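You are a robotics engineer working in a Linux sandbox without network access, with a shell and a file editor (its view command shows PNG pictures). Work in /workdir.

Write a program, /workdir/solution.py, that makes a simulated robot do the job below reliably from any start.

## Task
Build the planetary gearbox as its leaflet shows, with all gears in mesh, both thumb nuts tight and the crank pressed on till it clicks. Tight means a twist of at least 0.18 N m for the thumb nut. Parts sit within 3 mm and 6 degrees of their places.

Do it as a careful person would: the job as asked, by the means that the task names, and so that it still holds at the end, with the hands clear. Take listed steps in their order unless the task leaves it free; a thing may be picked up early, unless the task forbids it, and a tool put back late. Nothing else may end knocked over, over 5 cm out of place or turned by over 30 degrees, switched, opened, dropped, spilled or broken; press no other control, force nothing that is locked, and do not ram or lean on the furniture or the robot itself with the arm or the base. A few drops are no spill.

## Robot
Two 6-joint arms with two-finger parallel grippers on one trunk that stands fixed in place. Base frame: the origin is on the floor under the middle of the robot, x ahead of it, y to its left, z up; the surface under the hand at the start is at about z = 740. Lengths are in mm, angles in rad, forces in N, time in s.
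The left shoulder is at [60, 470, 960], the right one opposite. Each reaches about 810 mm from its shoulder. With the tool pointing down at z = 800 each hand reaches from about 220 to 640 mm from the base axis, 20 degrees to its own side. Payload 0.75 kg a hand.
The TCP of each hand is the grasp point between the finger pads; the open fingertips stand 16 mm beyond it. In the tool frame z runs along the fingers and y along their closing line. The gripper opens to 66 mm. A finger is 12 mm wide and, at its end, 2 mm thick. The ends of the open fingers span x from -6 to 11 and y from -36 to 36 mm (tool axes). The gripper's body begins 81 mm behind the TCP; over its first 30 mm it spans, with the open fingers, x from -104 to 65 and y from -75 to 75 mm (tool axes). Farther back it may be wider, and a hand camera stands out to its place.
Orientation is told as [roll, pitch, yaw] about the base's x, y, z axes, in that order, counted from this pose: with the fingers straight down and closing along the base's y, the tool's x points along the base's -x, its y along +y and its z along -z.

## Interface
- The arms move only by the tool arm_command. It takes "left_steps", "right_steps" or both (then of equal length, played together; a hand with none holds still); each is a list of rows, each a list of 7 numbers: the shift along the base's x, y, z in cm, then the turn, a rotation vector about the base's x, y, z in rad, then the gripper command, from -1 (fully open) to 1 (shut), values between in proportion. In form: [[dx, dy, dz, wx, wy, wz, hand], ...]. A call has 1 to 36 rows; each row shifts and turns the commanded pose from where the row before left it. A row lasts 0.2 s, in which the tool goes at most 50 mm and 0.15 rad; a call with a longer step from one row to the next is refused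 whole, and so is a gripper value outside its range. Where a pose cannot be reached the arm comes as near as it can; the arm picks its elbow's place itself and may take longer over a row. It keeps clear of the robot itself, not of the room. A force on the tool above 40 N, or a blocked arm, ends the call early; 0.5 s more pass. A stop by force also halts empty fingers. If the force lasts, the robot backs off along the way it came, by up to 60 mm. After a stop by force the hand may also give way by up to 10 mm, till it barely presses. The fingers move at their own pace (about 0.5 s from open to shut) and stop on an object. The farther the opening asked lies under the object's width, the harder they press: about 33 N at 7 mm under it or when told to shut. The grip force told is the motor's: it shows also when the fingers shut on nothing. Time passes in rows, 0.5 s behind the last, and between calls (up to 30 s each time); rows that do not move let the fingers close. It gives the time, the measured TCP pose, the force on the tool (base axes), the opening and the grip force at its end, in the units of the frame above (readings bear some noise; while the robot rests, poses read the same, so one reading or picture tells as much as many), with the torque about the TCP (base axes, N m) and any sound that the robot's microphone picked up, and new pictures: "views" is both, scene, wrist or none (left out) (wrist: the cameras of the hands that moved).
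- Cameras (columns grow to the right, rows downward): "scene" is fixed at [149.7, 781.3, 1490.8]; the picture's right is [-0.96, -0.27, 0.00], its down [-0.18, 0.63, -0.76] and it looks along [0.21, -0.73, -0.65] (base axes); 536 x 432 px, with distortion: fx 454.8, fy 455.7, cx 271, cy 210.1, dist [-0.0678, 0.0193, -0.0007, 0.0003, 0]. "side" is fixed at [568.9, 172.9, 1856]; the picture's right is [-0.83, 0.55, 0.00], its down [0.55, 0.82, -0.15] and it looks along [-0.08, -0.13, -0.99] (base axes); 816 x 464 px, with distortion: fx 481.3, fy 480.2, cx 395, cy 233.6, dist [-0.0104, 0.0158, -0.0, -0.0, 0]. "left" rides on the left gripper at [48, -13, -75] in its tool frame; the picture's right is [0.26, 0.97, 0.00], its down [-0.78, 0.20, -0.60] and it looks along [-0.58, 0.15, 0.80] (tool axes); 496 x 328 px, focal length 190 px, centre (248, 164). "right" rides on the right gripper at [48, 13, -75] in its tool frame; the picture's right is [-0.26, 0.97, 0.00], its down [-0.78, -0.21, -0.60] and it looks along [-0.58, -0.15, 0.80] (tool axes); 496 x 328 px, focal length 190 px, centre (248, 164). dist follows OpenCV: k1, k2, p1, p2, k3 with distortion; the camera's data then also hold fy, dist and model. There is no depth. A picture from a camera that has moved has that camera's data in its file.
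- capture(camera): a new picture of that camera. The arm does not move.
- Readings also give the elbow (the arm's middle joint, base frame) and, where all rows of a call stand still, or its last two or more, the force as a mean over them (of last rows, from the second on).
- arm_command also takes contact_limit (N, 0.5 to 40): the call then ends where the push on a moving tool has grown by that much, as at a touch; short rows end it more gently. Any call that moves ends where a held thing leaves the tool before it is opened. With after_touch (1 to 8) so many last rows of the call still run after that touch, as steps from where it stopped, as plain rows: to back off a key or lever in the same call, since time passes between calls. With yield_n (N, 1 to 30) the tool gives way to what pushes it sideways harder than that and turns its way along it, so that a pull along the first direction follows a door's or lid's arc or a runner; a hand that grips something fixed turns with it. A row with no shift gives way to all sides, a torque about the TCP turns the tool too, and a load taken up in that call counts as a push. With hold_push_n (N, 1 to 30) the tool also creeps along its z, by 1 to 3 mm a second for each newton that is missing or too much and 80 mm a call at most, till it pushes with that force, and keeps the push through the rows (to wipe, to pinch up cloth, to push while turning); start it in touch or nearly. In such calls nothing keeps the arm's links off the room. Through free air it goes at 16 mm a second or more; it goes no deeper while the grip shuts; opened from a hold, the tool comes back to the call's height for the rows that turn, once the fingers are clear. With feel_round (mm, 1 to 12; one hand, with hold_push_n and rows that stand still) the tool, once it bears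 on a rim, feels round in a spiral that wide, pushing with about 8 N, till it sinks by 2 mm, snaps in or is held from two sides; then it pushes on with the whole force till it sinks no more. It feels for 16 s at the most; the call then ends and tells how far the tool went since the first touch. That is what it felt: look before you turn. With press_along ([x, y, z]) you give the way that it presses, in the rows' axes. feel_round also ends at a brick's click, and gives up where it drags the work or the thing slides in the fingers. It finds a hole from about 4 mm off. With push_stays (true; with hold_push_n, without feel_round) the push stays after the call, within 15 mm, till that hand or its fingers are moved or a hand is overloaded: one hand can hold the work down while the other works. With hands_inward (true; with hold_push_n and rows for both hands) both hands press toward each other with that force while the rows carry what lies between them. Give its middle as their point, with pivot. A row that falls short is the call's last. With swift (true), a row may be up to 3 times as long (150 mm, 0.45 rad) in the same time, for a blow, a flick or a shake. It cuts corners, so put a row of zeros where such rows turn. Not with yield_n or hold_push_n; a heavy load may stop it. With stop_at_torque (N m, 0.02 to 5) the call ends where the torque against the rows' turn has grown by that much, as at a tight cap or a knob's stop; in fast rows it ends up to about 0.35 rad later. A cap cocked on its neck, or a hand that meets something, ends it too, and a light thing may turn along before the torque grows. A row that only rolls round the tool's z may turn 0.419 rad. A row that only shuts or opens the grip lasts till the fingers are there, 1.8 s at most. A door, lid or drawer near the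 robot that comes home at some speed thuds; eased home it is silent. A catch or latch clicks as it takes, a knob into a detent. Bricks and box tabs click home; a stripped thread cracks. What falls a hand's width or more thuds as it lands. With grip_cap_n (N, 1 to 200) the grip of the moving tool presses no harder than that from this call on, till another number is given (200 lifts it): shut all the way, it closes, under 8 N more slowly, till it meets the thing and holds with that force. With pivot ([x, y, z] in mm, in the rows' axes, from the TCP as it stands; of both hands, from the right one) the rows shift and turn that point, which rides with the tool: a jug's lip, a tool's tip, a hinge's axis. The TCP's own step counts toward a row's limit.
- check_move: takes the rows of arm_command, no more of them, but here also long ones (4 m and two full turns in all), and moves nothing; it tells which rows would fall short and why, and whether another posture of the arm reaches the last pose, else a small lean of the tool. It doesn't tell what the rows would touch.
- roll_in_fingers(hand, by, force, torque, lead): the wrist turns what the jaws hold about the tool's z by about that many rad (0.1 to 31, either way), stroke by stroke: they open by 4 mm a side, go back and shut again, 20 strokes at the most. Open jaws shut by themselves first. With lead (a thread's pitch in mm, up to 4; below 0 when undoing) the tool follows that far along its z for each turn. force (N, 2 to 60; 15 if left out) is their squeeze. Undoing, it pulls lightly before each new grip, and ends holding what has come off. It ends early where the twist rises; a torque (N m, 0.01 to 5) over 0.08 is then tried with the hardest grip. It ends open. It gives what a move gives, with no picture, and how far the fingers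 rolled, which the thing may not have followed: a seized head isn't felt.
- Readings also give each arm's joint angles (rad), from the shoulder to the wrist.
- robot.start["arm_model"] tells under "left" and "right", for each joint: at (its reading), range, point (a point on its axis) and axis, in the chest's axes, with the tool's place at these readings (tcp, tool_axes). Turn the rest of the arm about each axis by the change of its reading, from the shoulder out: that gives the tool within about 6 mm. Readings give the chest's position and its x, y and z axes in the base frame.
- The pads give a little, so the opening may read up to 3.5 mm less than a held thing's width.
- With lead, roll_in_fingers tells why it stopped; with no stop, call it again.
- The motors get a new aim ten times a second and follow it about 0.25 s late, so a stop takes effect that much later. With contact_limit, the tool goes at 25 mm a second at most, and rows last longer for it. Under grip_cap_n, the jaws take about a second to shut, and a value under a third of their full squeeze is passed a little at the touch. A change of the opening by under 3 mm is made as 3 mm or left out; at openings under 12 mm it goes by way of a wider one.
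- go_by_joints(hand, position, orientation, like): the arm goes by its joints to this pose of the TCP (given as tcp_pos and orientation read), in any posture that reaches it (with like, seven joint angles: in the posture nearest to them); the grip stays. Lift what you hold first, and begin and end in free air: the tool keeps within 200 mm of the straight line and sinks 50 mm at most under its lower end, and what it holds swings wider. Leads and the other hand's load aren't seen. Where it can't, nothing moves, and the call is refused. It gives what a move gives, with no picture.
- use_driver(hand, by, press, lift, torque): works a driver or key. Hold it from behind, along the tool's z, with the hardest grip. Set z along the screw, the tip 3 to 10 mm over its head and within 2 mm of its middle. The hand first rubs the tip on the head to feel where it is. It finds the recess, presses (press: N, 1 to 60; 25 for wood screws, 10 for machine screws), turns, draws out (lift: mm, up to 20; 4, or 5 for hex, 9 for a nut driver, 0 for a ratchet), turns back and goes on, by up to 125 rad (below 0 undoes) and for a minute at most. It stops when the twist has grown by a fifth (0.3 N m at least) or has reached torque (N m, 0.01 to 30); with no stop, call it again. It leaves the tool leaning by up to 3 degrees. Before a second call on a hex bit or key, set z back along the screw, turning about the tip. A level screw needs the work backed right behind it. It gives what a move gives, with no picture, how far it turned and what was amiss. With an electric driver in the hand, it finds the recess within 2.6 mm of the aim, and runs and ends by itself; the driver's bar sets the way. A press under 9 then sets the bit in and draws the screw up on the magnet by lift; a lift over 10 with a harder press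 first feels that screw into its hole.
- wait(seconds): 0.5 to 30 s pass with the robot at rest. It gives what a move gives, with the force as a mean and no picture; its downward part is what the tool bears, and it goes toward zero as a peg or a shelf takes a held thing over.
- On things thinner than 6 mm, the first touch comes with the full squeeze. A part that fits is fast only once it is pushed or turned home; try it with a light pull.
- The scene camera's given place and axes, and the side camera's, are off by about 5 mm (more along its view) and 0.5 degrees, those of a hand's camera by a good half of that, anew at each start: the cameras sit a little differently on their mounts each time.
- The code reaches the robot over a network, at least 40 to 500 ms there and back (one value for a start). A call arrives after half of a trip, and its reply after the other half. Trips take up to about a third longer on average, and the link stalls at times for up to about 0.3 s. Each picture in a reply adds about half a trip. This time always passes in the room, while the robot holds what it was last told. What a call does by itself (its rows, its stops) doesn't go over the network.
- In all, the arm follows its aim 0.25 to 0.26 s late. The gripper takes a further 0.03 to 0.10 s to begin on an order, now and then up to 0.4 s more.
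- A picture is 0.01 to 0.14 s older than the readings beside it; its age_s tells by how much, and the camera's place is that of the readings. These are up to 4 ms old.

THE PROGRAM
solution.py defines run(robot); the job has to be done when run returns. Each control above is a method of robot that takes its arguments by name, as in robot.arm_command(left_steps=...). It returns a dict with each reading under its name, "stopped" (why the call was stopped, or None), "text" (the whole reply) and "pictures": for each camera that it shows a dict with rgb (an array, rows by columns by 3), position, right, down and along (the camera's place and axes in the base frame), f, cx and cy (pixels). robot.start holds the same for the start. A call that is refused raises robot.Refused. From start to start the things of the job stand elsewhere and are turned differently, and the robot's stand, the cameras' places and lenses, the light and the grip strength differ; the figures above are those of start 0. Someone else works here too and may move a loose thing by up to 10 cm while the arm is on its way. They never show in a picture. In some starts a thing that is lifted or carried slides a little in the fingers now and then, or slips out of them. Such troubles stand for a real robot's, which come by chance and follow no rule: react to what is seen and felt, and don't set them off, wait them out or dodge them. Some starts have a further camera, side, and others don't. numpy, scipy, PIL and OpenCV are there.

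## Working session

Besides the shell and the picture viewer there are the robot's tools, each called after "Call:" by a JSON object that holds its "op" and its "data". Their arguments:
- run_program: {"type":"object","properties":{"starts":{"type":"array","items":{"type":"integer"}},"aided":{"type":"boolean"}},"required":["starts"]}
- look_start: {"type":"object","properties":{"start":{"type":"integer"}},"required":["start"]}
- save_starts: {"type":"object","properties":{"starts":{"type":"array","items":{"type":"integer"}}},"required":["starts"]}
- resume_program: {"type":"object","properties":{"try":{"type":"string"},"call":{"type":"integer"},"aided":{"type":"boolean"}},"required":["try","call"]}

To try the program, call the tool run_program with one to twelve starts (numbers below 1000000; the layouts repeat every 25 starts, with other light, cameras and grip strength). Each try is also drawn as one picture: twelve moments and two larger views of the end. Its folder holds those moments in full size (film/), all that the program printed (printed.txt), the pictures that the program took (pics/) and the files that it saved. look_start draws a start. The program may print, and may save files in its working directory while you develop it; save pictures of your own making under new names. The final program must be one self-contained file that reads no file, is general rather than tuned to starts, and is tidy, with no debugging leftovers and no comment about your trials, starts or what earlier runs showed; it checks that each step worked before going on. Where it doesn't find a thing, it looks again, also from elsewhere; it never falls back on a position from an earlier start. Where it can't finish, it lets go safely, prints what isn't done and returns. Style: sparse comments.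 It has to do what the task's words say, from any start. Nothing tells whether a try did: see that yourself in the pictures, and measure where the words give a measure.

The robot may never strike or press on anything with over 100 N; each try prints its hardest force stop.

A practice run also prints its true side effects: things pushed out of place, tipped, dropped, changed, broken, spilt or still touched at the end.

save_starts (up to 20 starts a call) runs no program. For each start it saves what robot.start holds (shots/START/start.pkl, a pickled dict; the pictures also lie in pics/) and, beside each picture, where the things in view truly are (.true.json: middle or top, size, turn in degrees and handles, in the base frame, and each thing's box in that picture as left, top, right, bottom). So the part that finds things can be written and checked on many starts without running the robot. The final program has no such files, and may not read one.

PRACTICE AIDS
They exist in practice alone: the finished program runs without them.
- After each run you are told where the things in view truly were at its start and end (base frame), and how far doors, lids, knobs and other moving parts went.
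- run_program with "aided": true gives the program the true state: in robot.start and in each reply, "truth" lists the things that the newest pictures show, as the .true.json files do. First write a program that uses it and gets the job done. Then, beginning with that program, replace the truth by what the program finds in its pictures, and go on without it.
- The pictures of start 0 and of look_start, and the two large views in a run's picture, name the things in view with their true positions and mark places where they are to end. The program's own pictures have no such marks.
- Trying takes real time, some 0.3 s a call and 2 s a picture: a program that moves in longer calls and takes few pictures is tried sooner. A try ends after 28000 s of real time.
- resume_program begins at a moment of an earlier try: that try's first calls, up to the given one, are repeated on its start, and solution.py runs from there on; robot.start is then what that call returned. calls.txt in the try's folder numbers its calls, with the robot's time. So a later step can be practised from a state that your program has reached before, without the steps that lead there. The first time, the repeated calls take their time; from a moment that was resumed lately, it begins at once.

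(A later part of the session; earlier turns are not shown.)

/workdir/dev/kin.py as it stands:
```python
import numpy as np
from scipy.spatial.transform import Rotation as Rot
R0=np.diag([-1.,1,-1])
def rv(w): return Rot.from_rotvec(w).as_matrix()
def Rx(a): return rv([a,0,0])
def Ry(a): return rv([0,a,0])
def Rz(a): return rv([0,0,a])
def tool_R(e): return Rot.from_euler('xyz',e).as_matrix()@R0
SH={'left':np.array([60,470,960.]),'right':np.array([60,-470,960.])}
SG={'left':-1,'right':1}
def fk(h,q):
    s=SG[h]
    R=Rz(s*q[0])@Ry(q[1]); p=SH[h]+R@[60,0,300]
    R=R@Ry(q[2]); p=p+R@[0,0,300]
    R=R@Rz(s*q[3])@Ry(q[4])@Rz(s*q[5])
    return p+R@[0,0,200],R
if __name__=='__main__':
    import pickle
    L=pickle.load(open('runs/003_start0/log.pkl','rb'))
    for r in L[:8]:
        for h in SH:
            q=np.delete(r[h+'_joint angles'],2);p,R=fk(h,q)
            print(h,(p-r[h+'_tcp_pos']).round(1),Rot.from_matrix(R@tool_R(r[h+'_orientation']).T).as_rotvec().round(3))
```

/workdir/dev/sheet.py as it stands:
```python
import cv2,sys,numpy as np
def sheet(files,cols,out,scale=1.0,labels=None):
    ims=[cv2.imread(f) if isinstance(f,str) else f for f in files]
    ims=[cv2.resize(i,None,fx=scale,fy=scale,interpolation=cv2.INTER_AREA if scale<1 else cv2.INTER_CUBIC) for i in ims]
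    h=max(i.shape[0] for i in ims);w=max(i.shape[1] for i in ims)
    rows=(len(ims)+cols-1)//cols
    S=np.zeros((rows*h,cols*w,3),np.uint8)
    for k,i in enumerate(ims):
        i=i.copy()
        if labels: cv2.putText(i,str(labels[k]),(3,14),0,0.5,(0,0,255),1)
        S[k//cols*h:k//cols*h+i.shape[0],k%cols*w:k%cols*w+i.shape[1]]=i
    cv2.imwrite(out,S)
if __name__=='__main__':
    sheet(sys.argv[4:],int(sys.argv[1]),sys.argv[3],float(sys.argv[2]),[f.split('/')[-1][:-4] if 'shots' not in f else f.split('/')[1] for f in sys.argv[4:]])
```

Call:
{"op": "run_program", "data": {"starts": [25], "aided": true}}

```text
start 25: the program ran to its end; ended at 230 s after 147 calls; force stops 0; side effects: none; picture: runs/005_start25/film.png
truly, at the start (base frame, mm): gearbox base middle [432.0, 120.0, 786.0], turned -90.0 degrees; thrust bearing middle [404.0, -177.0, 744.0], turned -72.0 degrees; pulley carrier middle [567.0, -28.0, 755.0], turned -41.0 degrees; geared carrier middle [349.0, -84.0, 756.0], turned -170.0 degrees; ring gear middle [511.0, 329.0, 750.0], turned -87.0 degrees; ring gear middle [329.0, 327.0, 750.0], turned 179.0 degrees; planet gear middle [304.0, -246.0, 747.0], turned 129.0 degrees; planet gear middle [427.0, -34.0, 747.0], turned 115.0 degrees; planet gear middle [262.0, -144.0, 747.0], turned -36.0 degrees; planet gear middle [700.0, -245.0, 747.0], turned 43.0 degrees; planet gear middle [539.0, 105.0, 747.0], turned -149.0 degrees; planet gear middle [510.0, -313.0, 747.0], turned -107.0 degrees; sun gear middle [266.0, -53.0, 758.0], turned -27.0 degrees; bridge bar middle [277.0, 58.0, 744.0], turned -34.0 degrees; thumb nut middle [601.0, 404.0, 747.0], turned -176.0 degrees; thumb nut middle [616.0, 120.0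, 747.0], turned 6.0 degrees
truly, at the end (base frame, mm): gearbox base middle [432.0, 120.0, 786.0], turned -90.0 degrees; pulley carrier middle [570.0, -28.0, 755.0], turned -39.0 degrees; geared carrier middle [349.0, -84.0, 756.0], turned -170.0 degrees; ring gear middle [511.0, 329.0, 750.0], turned -87.0 degrees; ring gear middle [329.0, 327.0, 750.0], turned 179.0 degrees; planet gear middle [304.0, -246.0, 747.0], turned 129.0 degrees; planet gear middle [427.0, -34.0, 747.0], turned 115.0 degrees; planet gear middle [262.0, -144.0, 747.0], turned -36.0 degrees; planet gear middle [700.0, -245.0, 747.0], turned 43.0 degrees; planet gear middle [539.0, 105.0, 747.0], turned -149.0 degrees; planet gear middle [510.0, -313.0, 747.0], turned -107.0 degrees; sun gear middle [266.0, -53.0, 758.0], turned -27.0 degrees; bridge bar middle [277.0, 58.0, 744.0], turned -34.0 degrees; thumb nut middle [601.0, 404.0, 747.0], turned -176.0 degrees; thumb nut middle [616.0, 120.0, 747.0], turned 6.0 degrees; hand crank middle [565.0, -155.0, 750.0], turned -86.0 degrees
joint 4, 6 at its end (1 is at the shoulder); short by 2.0 mm and 0.087 rad)']
  ! None ['right hand out of reach, approached as far as the arm can: row 1 (row 1: joint 4, 6 at its end (1 is at the shoulder); short by 2.0 mm and 0.087 rad)']
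  ! None ["right hand out of reach, approached as far as the arm can: row 1 (row 1: the arm would meet the robot's body; short by 11.0 mm and 0.052 rad)"]
  ! None ['right hand out of reach, approached as far as the arm can: row 5 (row 5: joint 4, 6 at its end (1 is at the shoulder); short by 1.0 mm and 0.07 rad)']
  ! None ['right hand out of reach, approached as far as the arm can: row 1 (row 1: joint 4, 6 at its end (1 is at the shoulder); short by 2.0 mm and 0.105 rad)']
  ! None ["right hand out of reach, approached as far as the arm can: row 2 (row 2: the arm would meet the robot's body; short by 3.0 mm and 0.07 rad)"]
  ! None ["right hand out of reach, approached as far as the arm can: row 1 (row 1: the arm would meet the robot's body; short by 11.0 mm and 0.052 rad)"]
  ! None ['right hand out of reach, approached as far as the arm can: row 2 (row 2: joint 4, 6 at its end (1 is at the shoulder); short by 13.0 mm and 0.017 rad)']
  ! None ['right hand out of reach, approached as far as the arm can: row 1 (row 1: joint 4, 6 at its end (1 is at the shoulder); short by 4.0 mm and 0.0 rad)']
  ! None ['right hand out of reach, approached as far as the arm can: row 4 (row 4: joint 4, 6 at its end (1 is at the shoulder); short by 3.0 mm and 0.105 rad)']
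  ! None ['right hand out of reach, approached as far as the arm can: row 1 (row 1: joint 4, 6 at its end (1 is at the shoulder); short by 7.0 mm and 0.105 rad)']
  ! None ['right hand out of reach, approached as far as the arm can: row 3 (row 3: joint 4, 6 at its end (1 is at the shoulder); short by 10.0 mm and 0.122 rad)']
  ! None ['right hand out of reach, approached as far as the arm can: row 3 (row 3: joint 4, 6 at its end (1 is at the shoulder); short by 19.0 mm and 0.122 rad)']
  ! None ['right hand out of reach, approached as far as the arm can: row 2 (row 2: joint 4, 6 at its end (1 is at the shoulder); short by 7.0 mm and 0.052 rad)']
  ! None ['right hand out of reach, approached as far as the arm can: row 1 (row 1: joint 4, 6 at its end (1 is at the shoulder); short by 11.0 mm and 0.105 rad)']
  ! None ['right hand out of reach, approached as far as the arm can: row 1 (row 1: joint 4, 6 at its end (1 is at the shoulder); short by 11.0 mm and 0.105 rad)']
```

```bash
cd /workdir; cat > dev/show.py <<'E'
import pickle,sys,cv2,glob
sys.path.insert(0,'dev')
from sheet import sheet
def load(run): return pickle.load(open(glob.glob(f'runs/{int(run):03d}_*')[0]+'/log.pkl','rb'))
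if __name__=='__main__':
    L=load(sys.argv[1]);tags=sys.argv[4:]
    ims=[];lab=[]
    for i,r in enumerate(L):
        if r.get('pictures') and (not tags or r['tag'] in tags):
            for c,p in r['pictures'].items(): ims.append(p['rgb'][:,:,::-1].copy());lab.append(f"{i} {r['tag']}")
    sheet(ims,int(sys.argv[2]),'dev/v/a.png',float(sys.argv[3]),lab)
E
python3 dev/show.py 5 3 1.3 base; grep -c . runs/005*/printed.txt; head -12 runs/005*/printed.txt | cut -c1-200
```

```text
54
  ! None ['left hand out of reach, approached as far as the arm can: row 4 (row 4: joint 6 at its end (1 is at the shoulder); short by 5.0 mm and 0.122 rad)']
  ! None ['left hand out of reach, approached as far as the arm can: row 1 (row 1: joint 6 at its end (1 is at the shoulder); short by 3.0 mm and 0.052 rad)']
  ! None ["left hand out of reach, approached as far as the arm can: row 5 (row 5: the arm can't take that pose from this posture; short by 1.0 mm and 0.105 rad)"]
  ! None ['left hand out of reach, approached as far as the arm can: row 1 (row 1: joint 4, 6 at its end (1 is at the shoulder); short by 3.0 mm and 0.07 rad)']
  ! None ['left hand out of reach, approached as far as the arm can: row 1 (row 1: joint 4, 6 at its end (1 is at the shoulder); short by 17.0 mm and 0.052 rad)']
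  ! None ['left hand out of reach, approached as far as the arm can: row 12 (row 12: joint 4, 6 at its end (1 is at the shoulder); short by 31.0 mm and 0.105 rad)']
  ! None ['left hand out of reach, approached as far as the arm can: row 4 (row 4: joint 4, 6 at its end (1 is at the shoulder); short by 9.0 mm and 0.052 rad)']
  ! None ['left hand out of reach, approached as far as the arm can: row 2 (row 2: joint 4, 6 at its end (1 is at the shoulder); short by 23.0 mm and 0.087 rad)']
  ! None ['left hand out of reach, approached as far as the arm can: row 7 (row 7: joint 4 at its end (1 is at the shoulder); short by 1.0 mm and 0.07 rad)']
  ! None ['left hand out of reach, approached as far as the arm can: row 2 (row 2: joint 4 at its end (1 is at the shoulder); short by 2.0 mm and 0.07 rad)']
  ! None ['left hand out of reach, approached as far as the arm can: row 6 (row 6: joint 4 at its end (1 is at the shoulder); short by 1.0 mm and 0.07 rad)']
  ! None ['left hand out of reach, approached as far as the arm can: row 3 (row 3: joint 4, 6 at its end (1 is at the shoulder); short by 5.0 mm and 0.105 rad)']
```

View /workdir/dev/v/a.png

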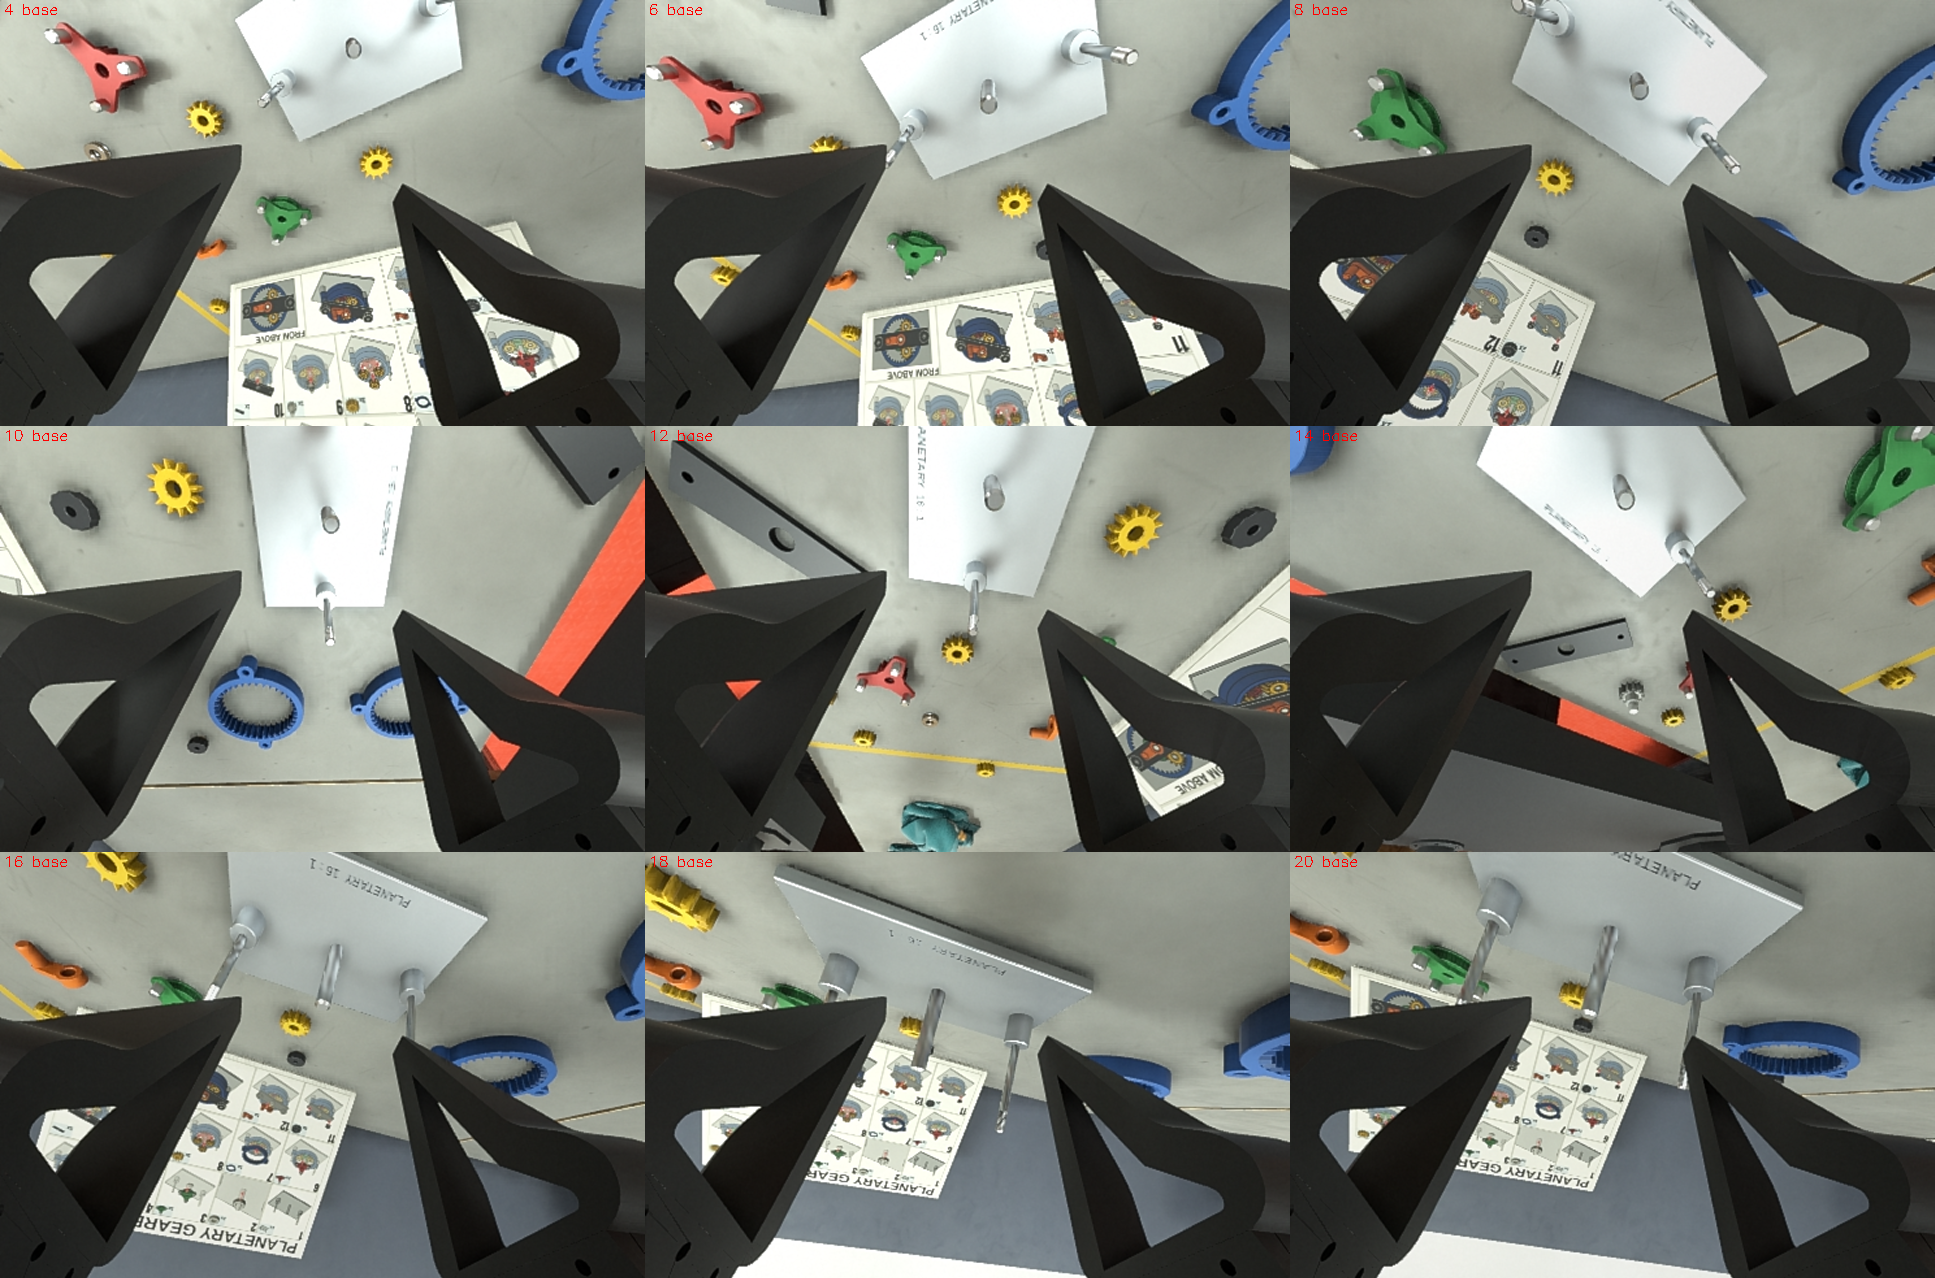

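```bash
cd /workdir; python3 dev/show.py 5 6 0.65 ring nut bridge planet bearing red sun green crank
```

```text
(no output)
```

View /workdir/dev/v/a.png

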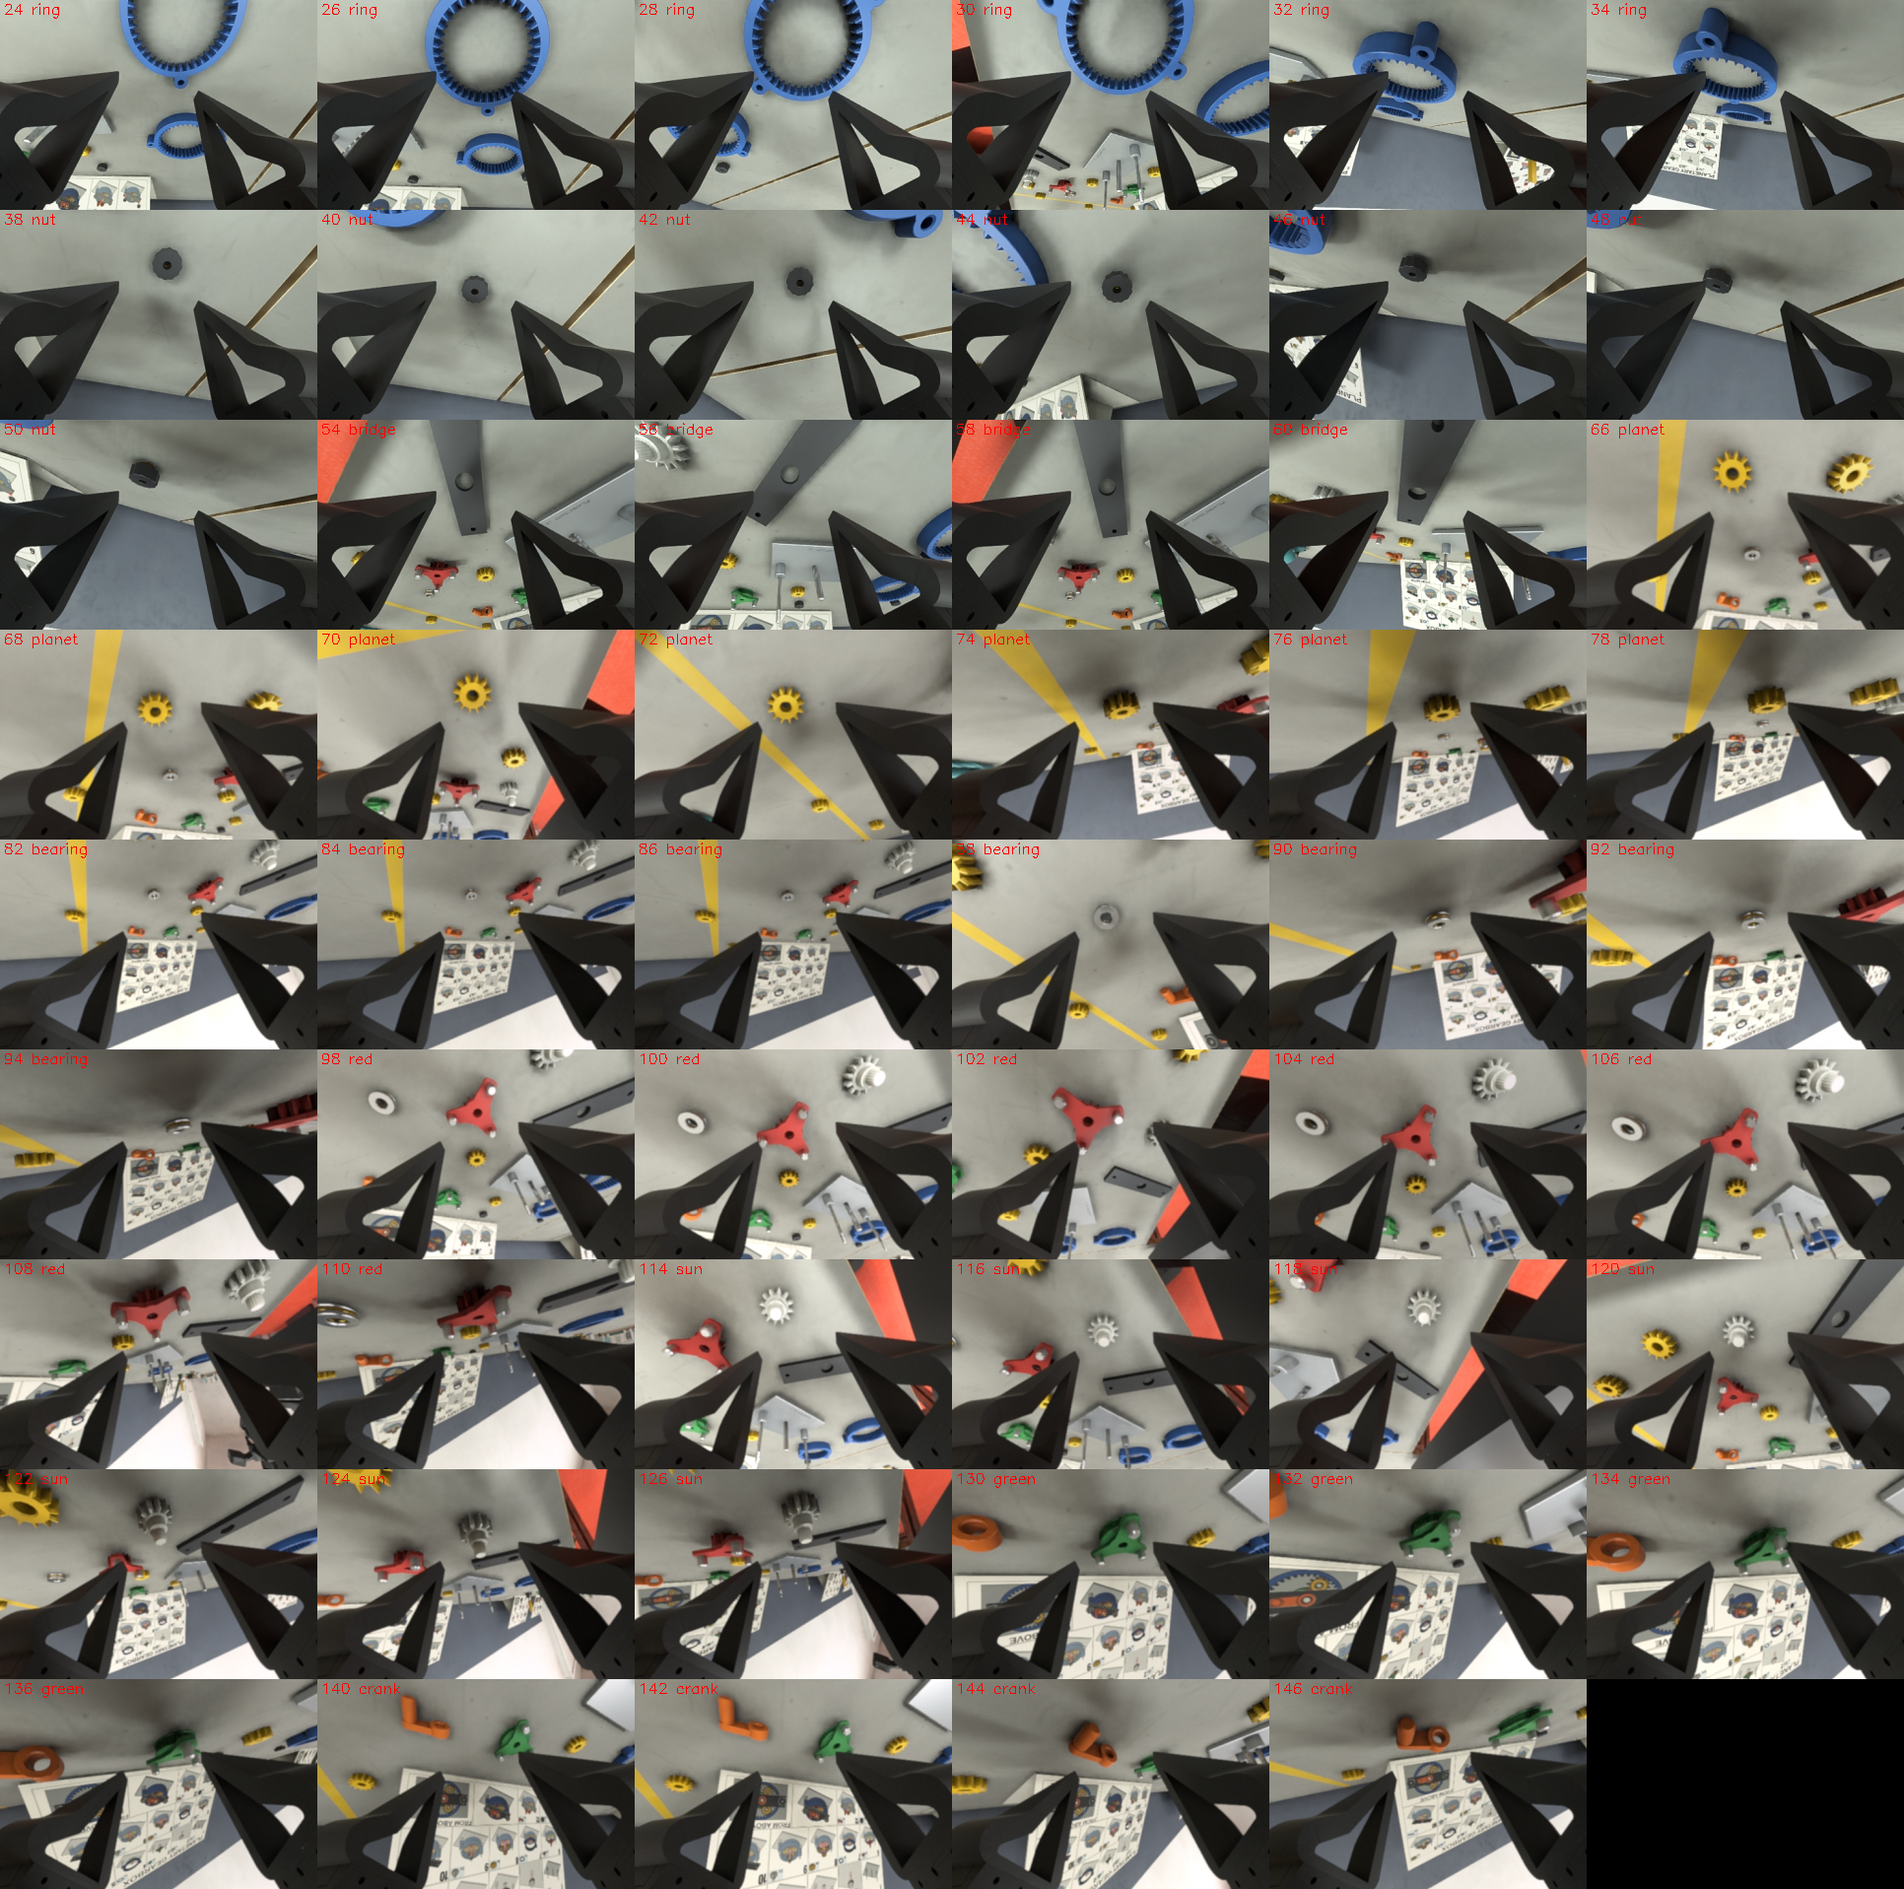

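```bash
cd /workdir; cat > dev/crop.py <<'E'
import sys,cv2,numpy as np
sys.path.insert(0,'dev')
from show import load
from sheet import sheet
def crops(L,items,cols,size=400,out='dev/v/a.png',flip=True):
    ims=[]
    for i,u,v,r in items:
        p=list(L[i]['pictures'].values())[0]
        s=size/(2*r);M=np.array([[s,0,size/2-s*u],[0,s,size/2-s*v]])
        im=cv2.warpAffine(p['rgb'][:,:,::-1],M,(size,size),flags=cv2.INTER_LANCZOS4)
        im=(255*(im/255.)**0.7).astype(np.uint8)
        ims.append(im[::-1,::-1] if flip else im)
    sheet(ims,cols,out,1,[i[0] for i in items])
E
python3 - <<'E'
import sys;sys.path.insert(0,'dev')
from crop import *
L=load(5)
def P(i,x,y,r): return (i,(x%322)/.65,(y%213)/.65,r)
crops(L,[P(26,495,45,110),P(32,1425,65,90),P(38,170,268,35),P(50,146,482,35),P(66,1757,480,40),P(76,1463,718,40),P(92,1779,933,30),P(94,180,1142,30),P(102,1103,1137,65),P(108,152,1332,70),P(110,482,1332,65),P(124,482,1558,45),P(126,813,1538,45),P(130,1137,1560,55),P(132,1453,1555,55),P(136,178,1775,50),P(136,35,1788,50),P(140,432,1743,50),P(144,1110,1772,45),P(146,1444,1760,50)],5,380)
E
```

```text
(no output)
```

View /workdir/dev/v/a.png

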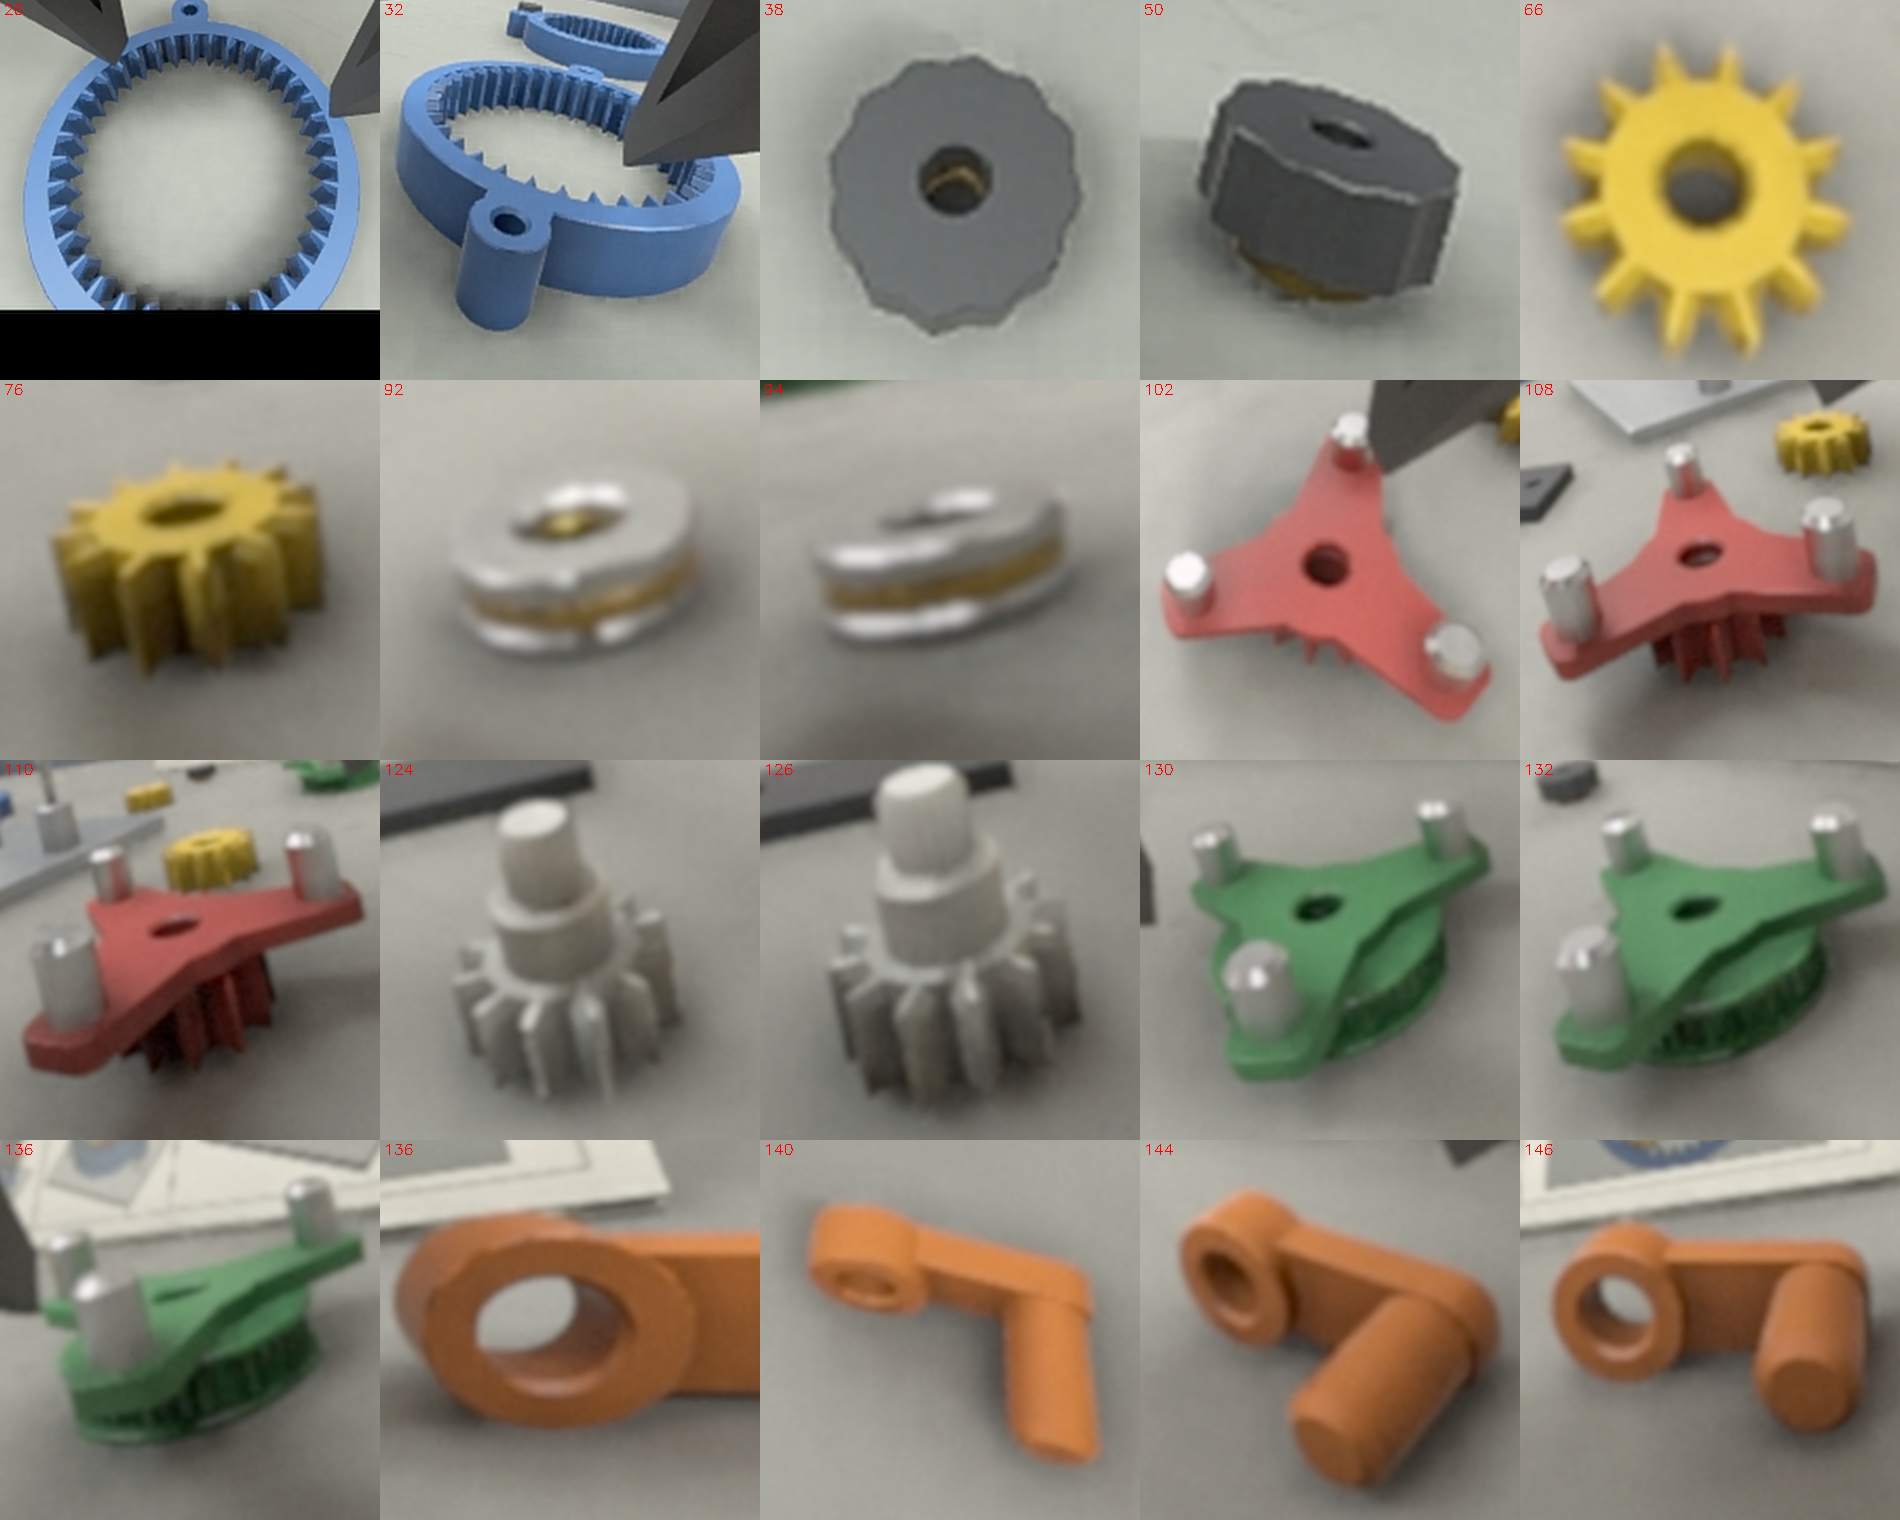

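```bash
cd /workdir; cat > dev/pnp0.py <<'E'
import json,pickle,numpy as np,sys
sys.path.insert(0,'dev')
from kin import *
from scipy.optimize import least_squares
np.set_printoptions(precision=1,suppress=True,linewidth=200)
a=np.linspace(0,2*np.pi,48,endpoint=False)
def pts(t):
    n=t['name'];c=np.array(t['centre']);sx,sy,sz=t['size'];y=np.radians(t['yaw'])
    def cyl(r,z0,z1,x=0): return np.vstack([np.c_[x+r*np.cos(a),r*np.sin(a),0*a+z] for z in(z0,z1)])
    if n=='planet gear': P=cyl(16.5,741,753)
    elif n=='thrust bearing': P=cyl(12,740,749)
    elif n=='thumb nut': P=cyl(12.7,743,754)
    elif n=='ring gear': P=np.vstack([cyl(54,740,760),cyl(8.5,740,760,62),cyl(8.5,740,760,-62)])
    elif n=='bridge bar': P=np.array([[i*72,j*18,z] for i in(-1,1) for j in(-1,1) for z in(740,748)])
    else: return None
    return P@Rz(y).T+[c[0],c[1],0]
for s in range(24):
    d=pickle.load(open(f'shots/{s}/start.pkl','rb'))
    for h in('left','right'):
        p=d['pictures'][h];T=json.load(open(f'shots/{s}/pics/000_{h}.true.json'))['things']
        O=[(pts(t),np.array(t['box'],float)) for t in T if pts(t) is not None]
        Rc=np.c_[p['right'],p['down'],p['along']];tcp=np.array(d[h+'_tcp_pos']);Rt=tool_R(d[h+'_orientation'])
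        def res(x):
            R=rv(x[3:]/100)@Rc;c=tcp+x[:3]+rv(x[3:]/100)@(p['position']-tcp);o=[]
            for P,b in O:
                Q=(P-c)@R;uv=Q[:,:2]/Q[:,2:]*p['f']+[p['cx'],p['cy']]
                o+=list(np.r_[uv.min(0),uv.max(0)]-b-[0,0,1,1])
            return np.r_[o,x/50]
        if len(O)<5: continue
        x=np.zeros(6)
        for fs in(10,3,1): r=least_squares(res,x,loss='cauchy',f_scale=fs);x=r.x
        print(s,h,len(O),'dp',x[:3],'rot',np.degrees(x[3:]/100),'med',np.median(abs(r.fun[:-6])).round(2), 'q',np.degrees(d[h+'_joint angles'][0]).round())
E
python3 dev/pnp0.py
```

```text
Traceback (most recent call last):
  File "/workdir/dev/pnp0.py", line 21, in <module>
    O=[(pts(t),np.array(t['box'],float)) for t in T if pts(t) is not None]
                        ~^^^^^^^
KeyError: 'box'
```

```bash
cd /workdir; sed -i "s/if pts(t) is not None\]/if pts(t) is not None and 'box' in t]/" dev/pnp0.py; python3 dev/pnp0.py
```

```text
0 left 7 dp [-1.3 -3.7 -2.9] rot [-3.7  2.2  3.6] med 0.43 q 53.0
0 right 9 dp [-18.7 -24.2  -3.9] rot [7.9 0.1 1.2] med 0.63 q 60.0
1 left 6 dp [ 0.8  4.8 -0.3] rot [-0.1  0.6  0.9] med 0.53 q 54.0
1 right 9 dp [ -1.7 -54.6  25.9] rot [6.7 0.1 4.1] med 1.77 q 51.0
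2 left 9 dp [-1.4 -1.3 -1.1] rot [ 0.2 -0.8  0.6] med 0.6 q 52.0
2 right 8 dp [-4.6  7.2 -5.3] rot [ 1.5 -2.8 -1.1] med 0.62 q 53.0
3 left 9 dp [-2.5 -8.5 -3.3] rot [-2.4 -0.8  0.8] med 0.41 q 54.0
3 right 9 dp [ -6.9 -10.9   4.5] rot [ 0.3 -2.8  1.3] med 0.63 q 39.0
4 left 7 dp [-2.8  0.1  2.9] rot [-1.7 -0.9  1.8] med 0.43 q 54.0
4 right 10 dp [-1.2 -5.4  1.5] rot [-0.2  0.1  1.3] med 0.51 q 40.0
5 left 7 dp [ 4.1 10.9 -0.2] rot [1.1 2.6 2.4] med 0.32 q 61.0
6 left 7 dp [-1.6 -4.7 -0.9] rot [-2.4 -1.9  0.9] med 0.63 q 54.0
6 right 8 dp [-2.6  1.3 -2. ] rot [ 2.8  0.2 -0.6] med 0.7 q 40.0
7 left 7 dp [ 4.3 -1.6 -5.4] rot [ 1.  -0.2  0.1] med 0.44 q 53.0
7 right 9 dp [-4.8 -2.9 -2.7] rot [3.2 1.  0.3] med 0.67 q 40.0
8 left 6 dp [-2.5 -1.8  1.7] rot [-1.5  2.3  1.1] med 0.59 q 52.0
8 right 8 dp [ 8.7 -1.8 -6.1] rot [-2.4 -3.8  6.8] med 0.59 q 60.0
9 left 7 dp [-2.1 -0.6  2. ] rot [-4.5  3.5  0.6] med 0.54 q 54.0
9 right 6 dp [ 6.5 -1.4 -4. ] rot [-0.9  1.5  3.2] med 0.56 q 29.0
10 left 6 dp [-2.1 -0.2  7.2] rot [ 1.5  2.8 -0.2] med 0.32 q 64.0
10 right 6 dp [  5.2 -22.8  -0.6] rot [-4.  -3.3 -0.7] med 0.45 q 22.0
11 left 8 dp [ 1.8 -0.4  2.1] rot [ 1.  -2.3 -0.6] med 0.64 q 52.0
11 right 9 dp [ 2.8 -4.9  1.3] rot [2.2 4.2 0.3] med 0.73 q 42.0
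12 left 5 dp [-0.1  2.8  0.4] rot [-1.7  3.3  4.4] med 0.46 q 42.0
12 right 6 dp [-0.3  5.5  1.4] rot [-0.4 -1.3 -2.8] med 0.72 q 44.0
13 left 7 dp [10.1 -2.5  0.7] rot [ 2.  -2.5 -0.2] med 0.6 q 53.0
13 right 7 dp [ 7.2 -4.   4.9] rot [-2.2  0.4  0.1] med 0.67 q 33.0
14 left 9 dp [ 0.2 -8.8 -1.3] rot [-0.3 -1.5  3.2] med 0.48 q 60.0
14 right 10 dp [  3.2 -13.3  -2.5] rot [-3.4 -0.8  1. ] med 0.62 q 40.0
15 left 8 dp [-1.9 -0.1  1.1] rot [-1.7  2.5 -0.6] med 0.58 q 62.0
15 right 8 dp [-7.2 -3.9 -8.6] rot [ 1.7 -0.8  4.6] med 0.58 q 31.0
16 left 7 dp [-1.9  1.9 -1.6] rot [-0.5  1.5  2.9] med 0.57 q 55.0
16 right 9 dp [-1.2  7.2 -1.7] rot [-0.3 -2.9 -0.8] med 0.63 q 50.0
17 left 8 dp [-4.9 -0.6  2.6] rot [-1.3  2.3 -1. ] med 0.44 q 60.0
17 right 7 dp [ 29.9 -28.5  25. ] rot [6.3 3.3 3.6] med 1.33 q 40.0
18 left 6 dp [-1.4 -7.3  0.6] rot [-0.7 -2.9 -4.8] med 0.6 q 55.0
18 right 6 dp [-11.5  -0.3  -5.5] rot [ 1.  -3.4 -0. ] med 0.42 q 20.0
19 left 8 dp [-8.5 -7.5 -4.3] rot [-3.  -2.  -1.3] med 0.47 q 54.0
19 right 10 dp [10.3  2.3  0.5] rot [ 0.8 -0.8  1.2] med 0.7 q 50.0
20 left 9 dp [-5.7  5.5 -2. ] rot [-1.6  1.8 -1.9] med 0.49 q 50.0
21 left 5 dp [ 5.  -0.8 -0.3] rot [ 1.  -0.8  1. ] med 0.41 q 65.0
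21 right 6 dp [-1.4  1.6  3.2] rot [-3.1  2.4  1.8] med 0.69 q 15.0
22 left 6 dp [-1.9  0.  -1.7] rot [-1.2  1.  -0.4] med 0.41 q 58.0
22 right 5 dp [ -8.  -14.7  -4.5] rot [ 1.2 -0.5 -0.1] med 0.67 q 9.0
23 left 9 dp [-0.1 -0.9 -8.1] rot [-0.9 -1.4  0.4] med 0.54 q 50.0
23 right 11 dp [-5.9  0.6  4.8] rot [ 5.8  5.2 -2. ] med 0.63 q 52.0
```

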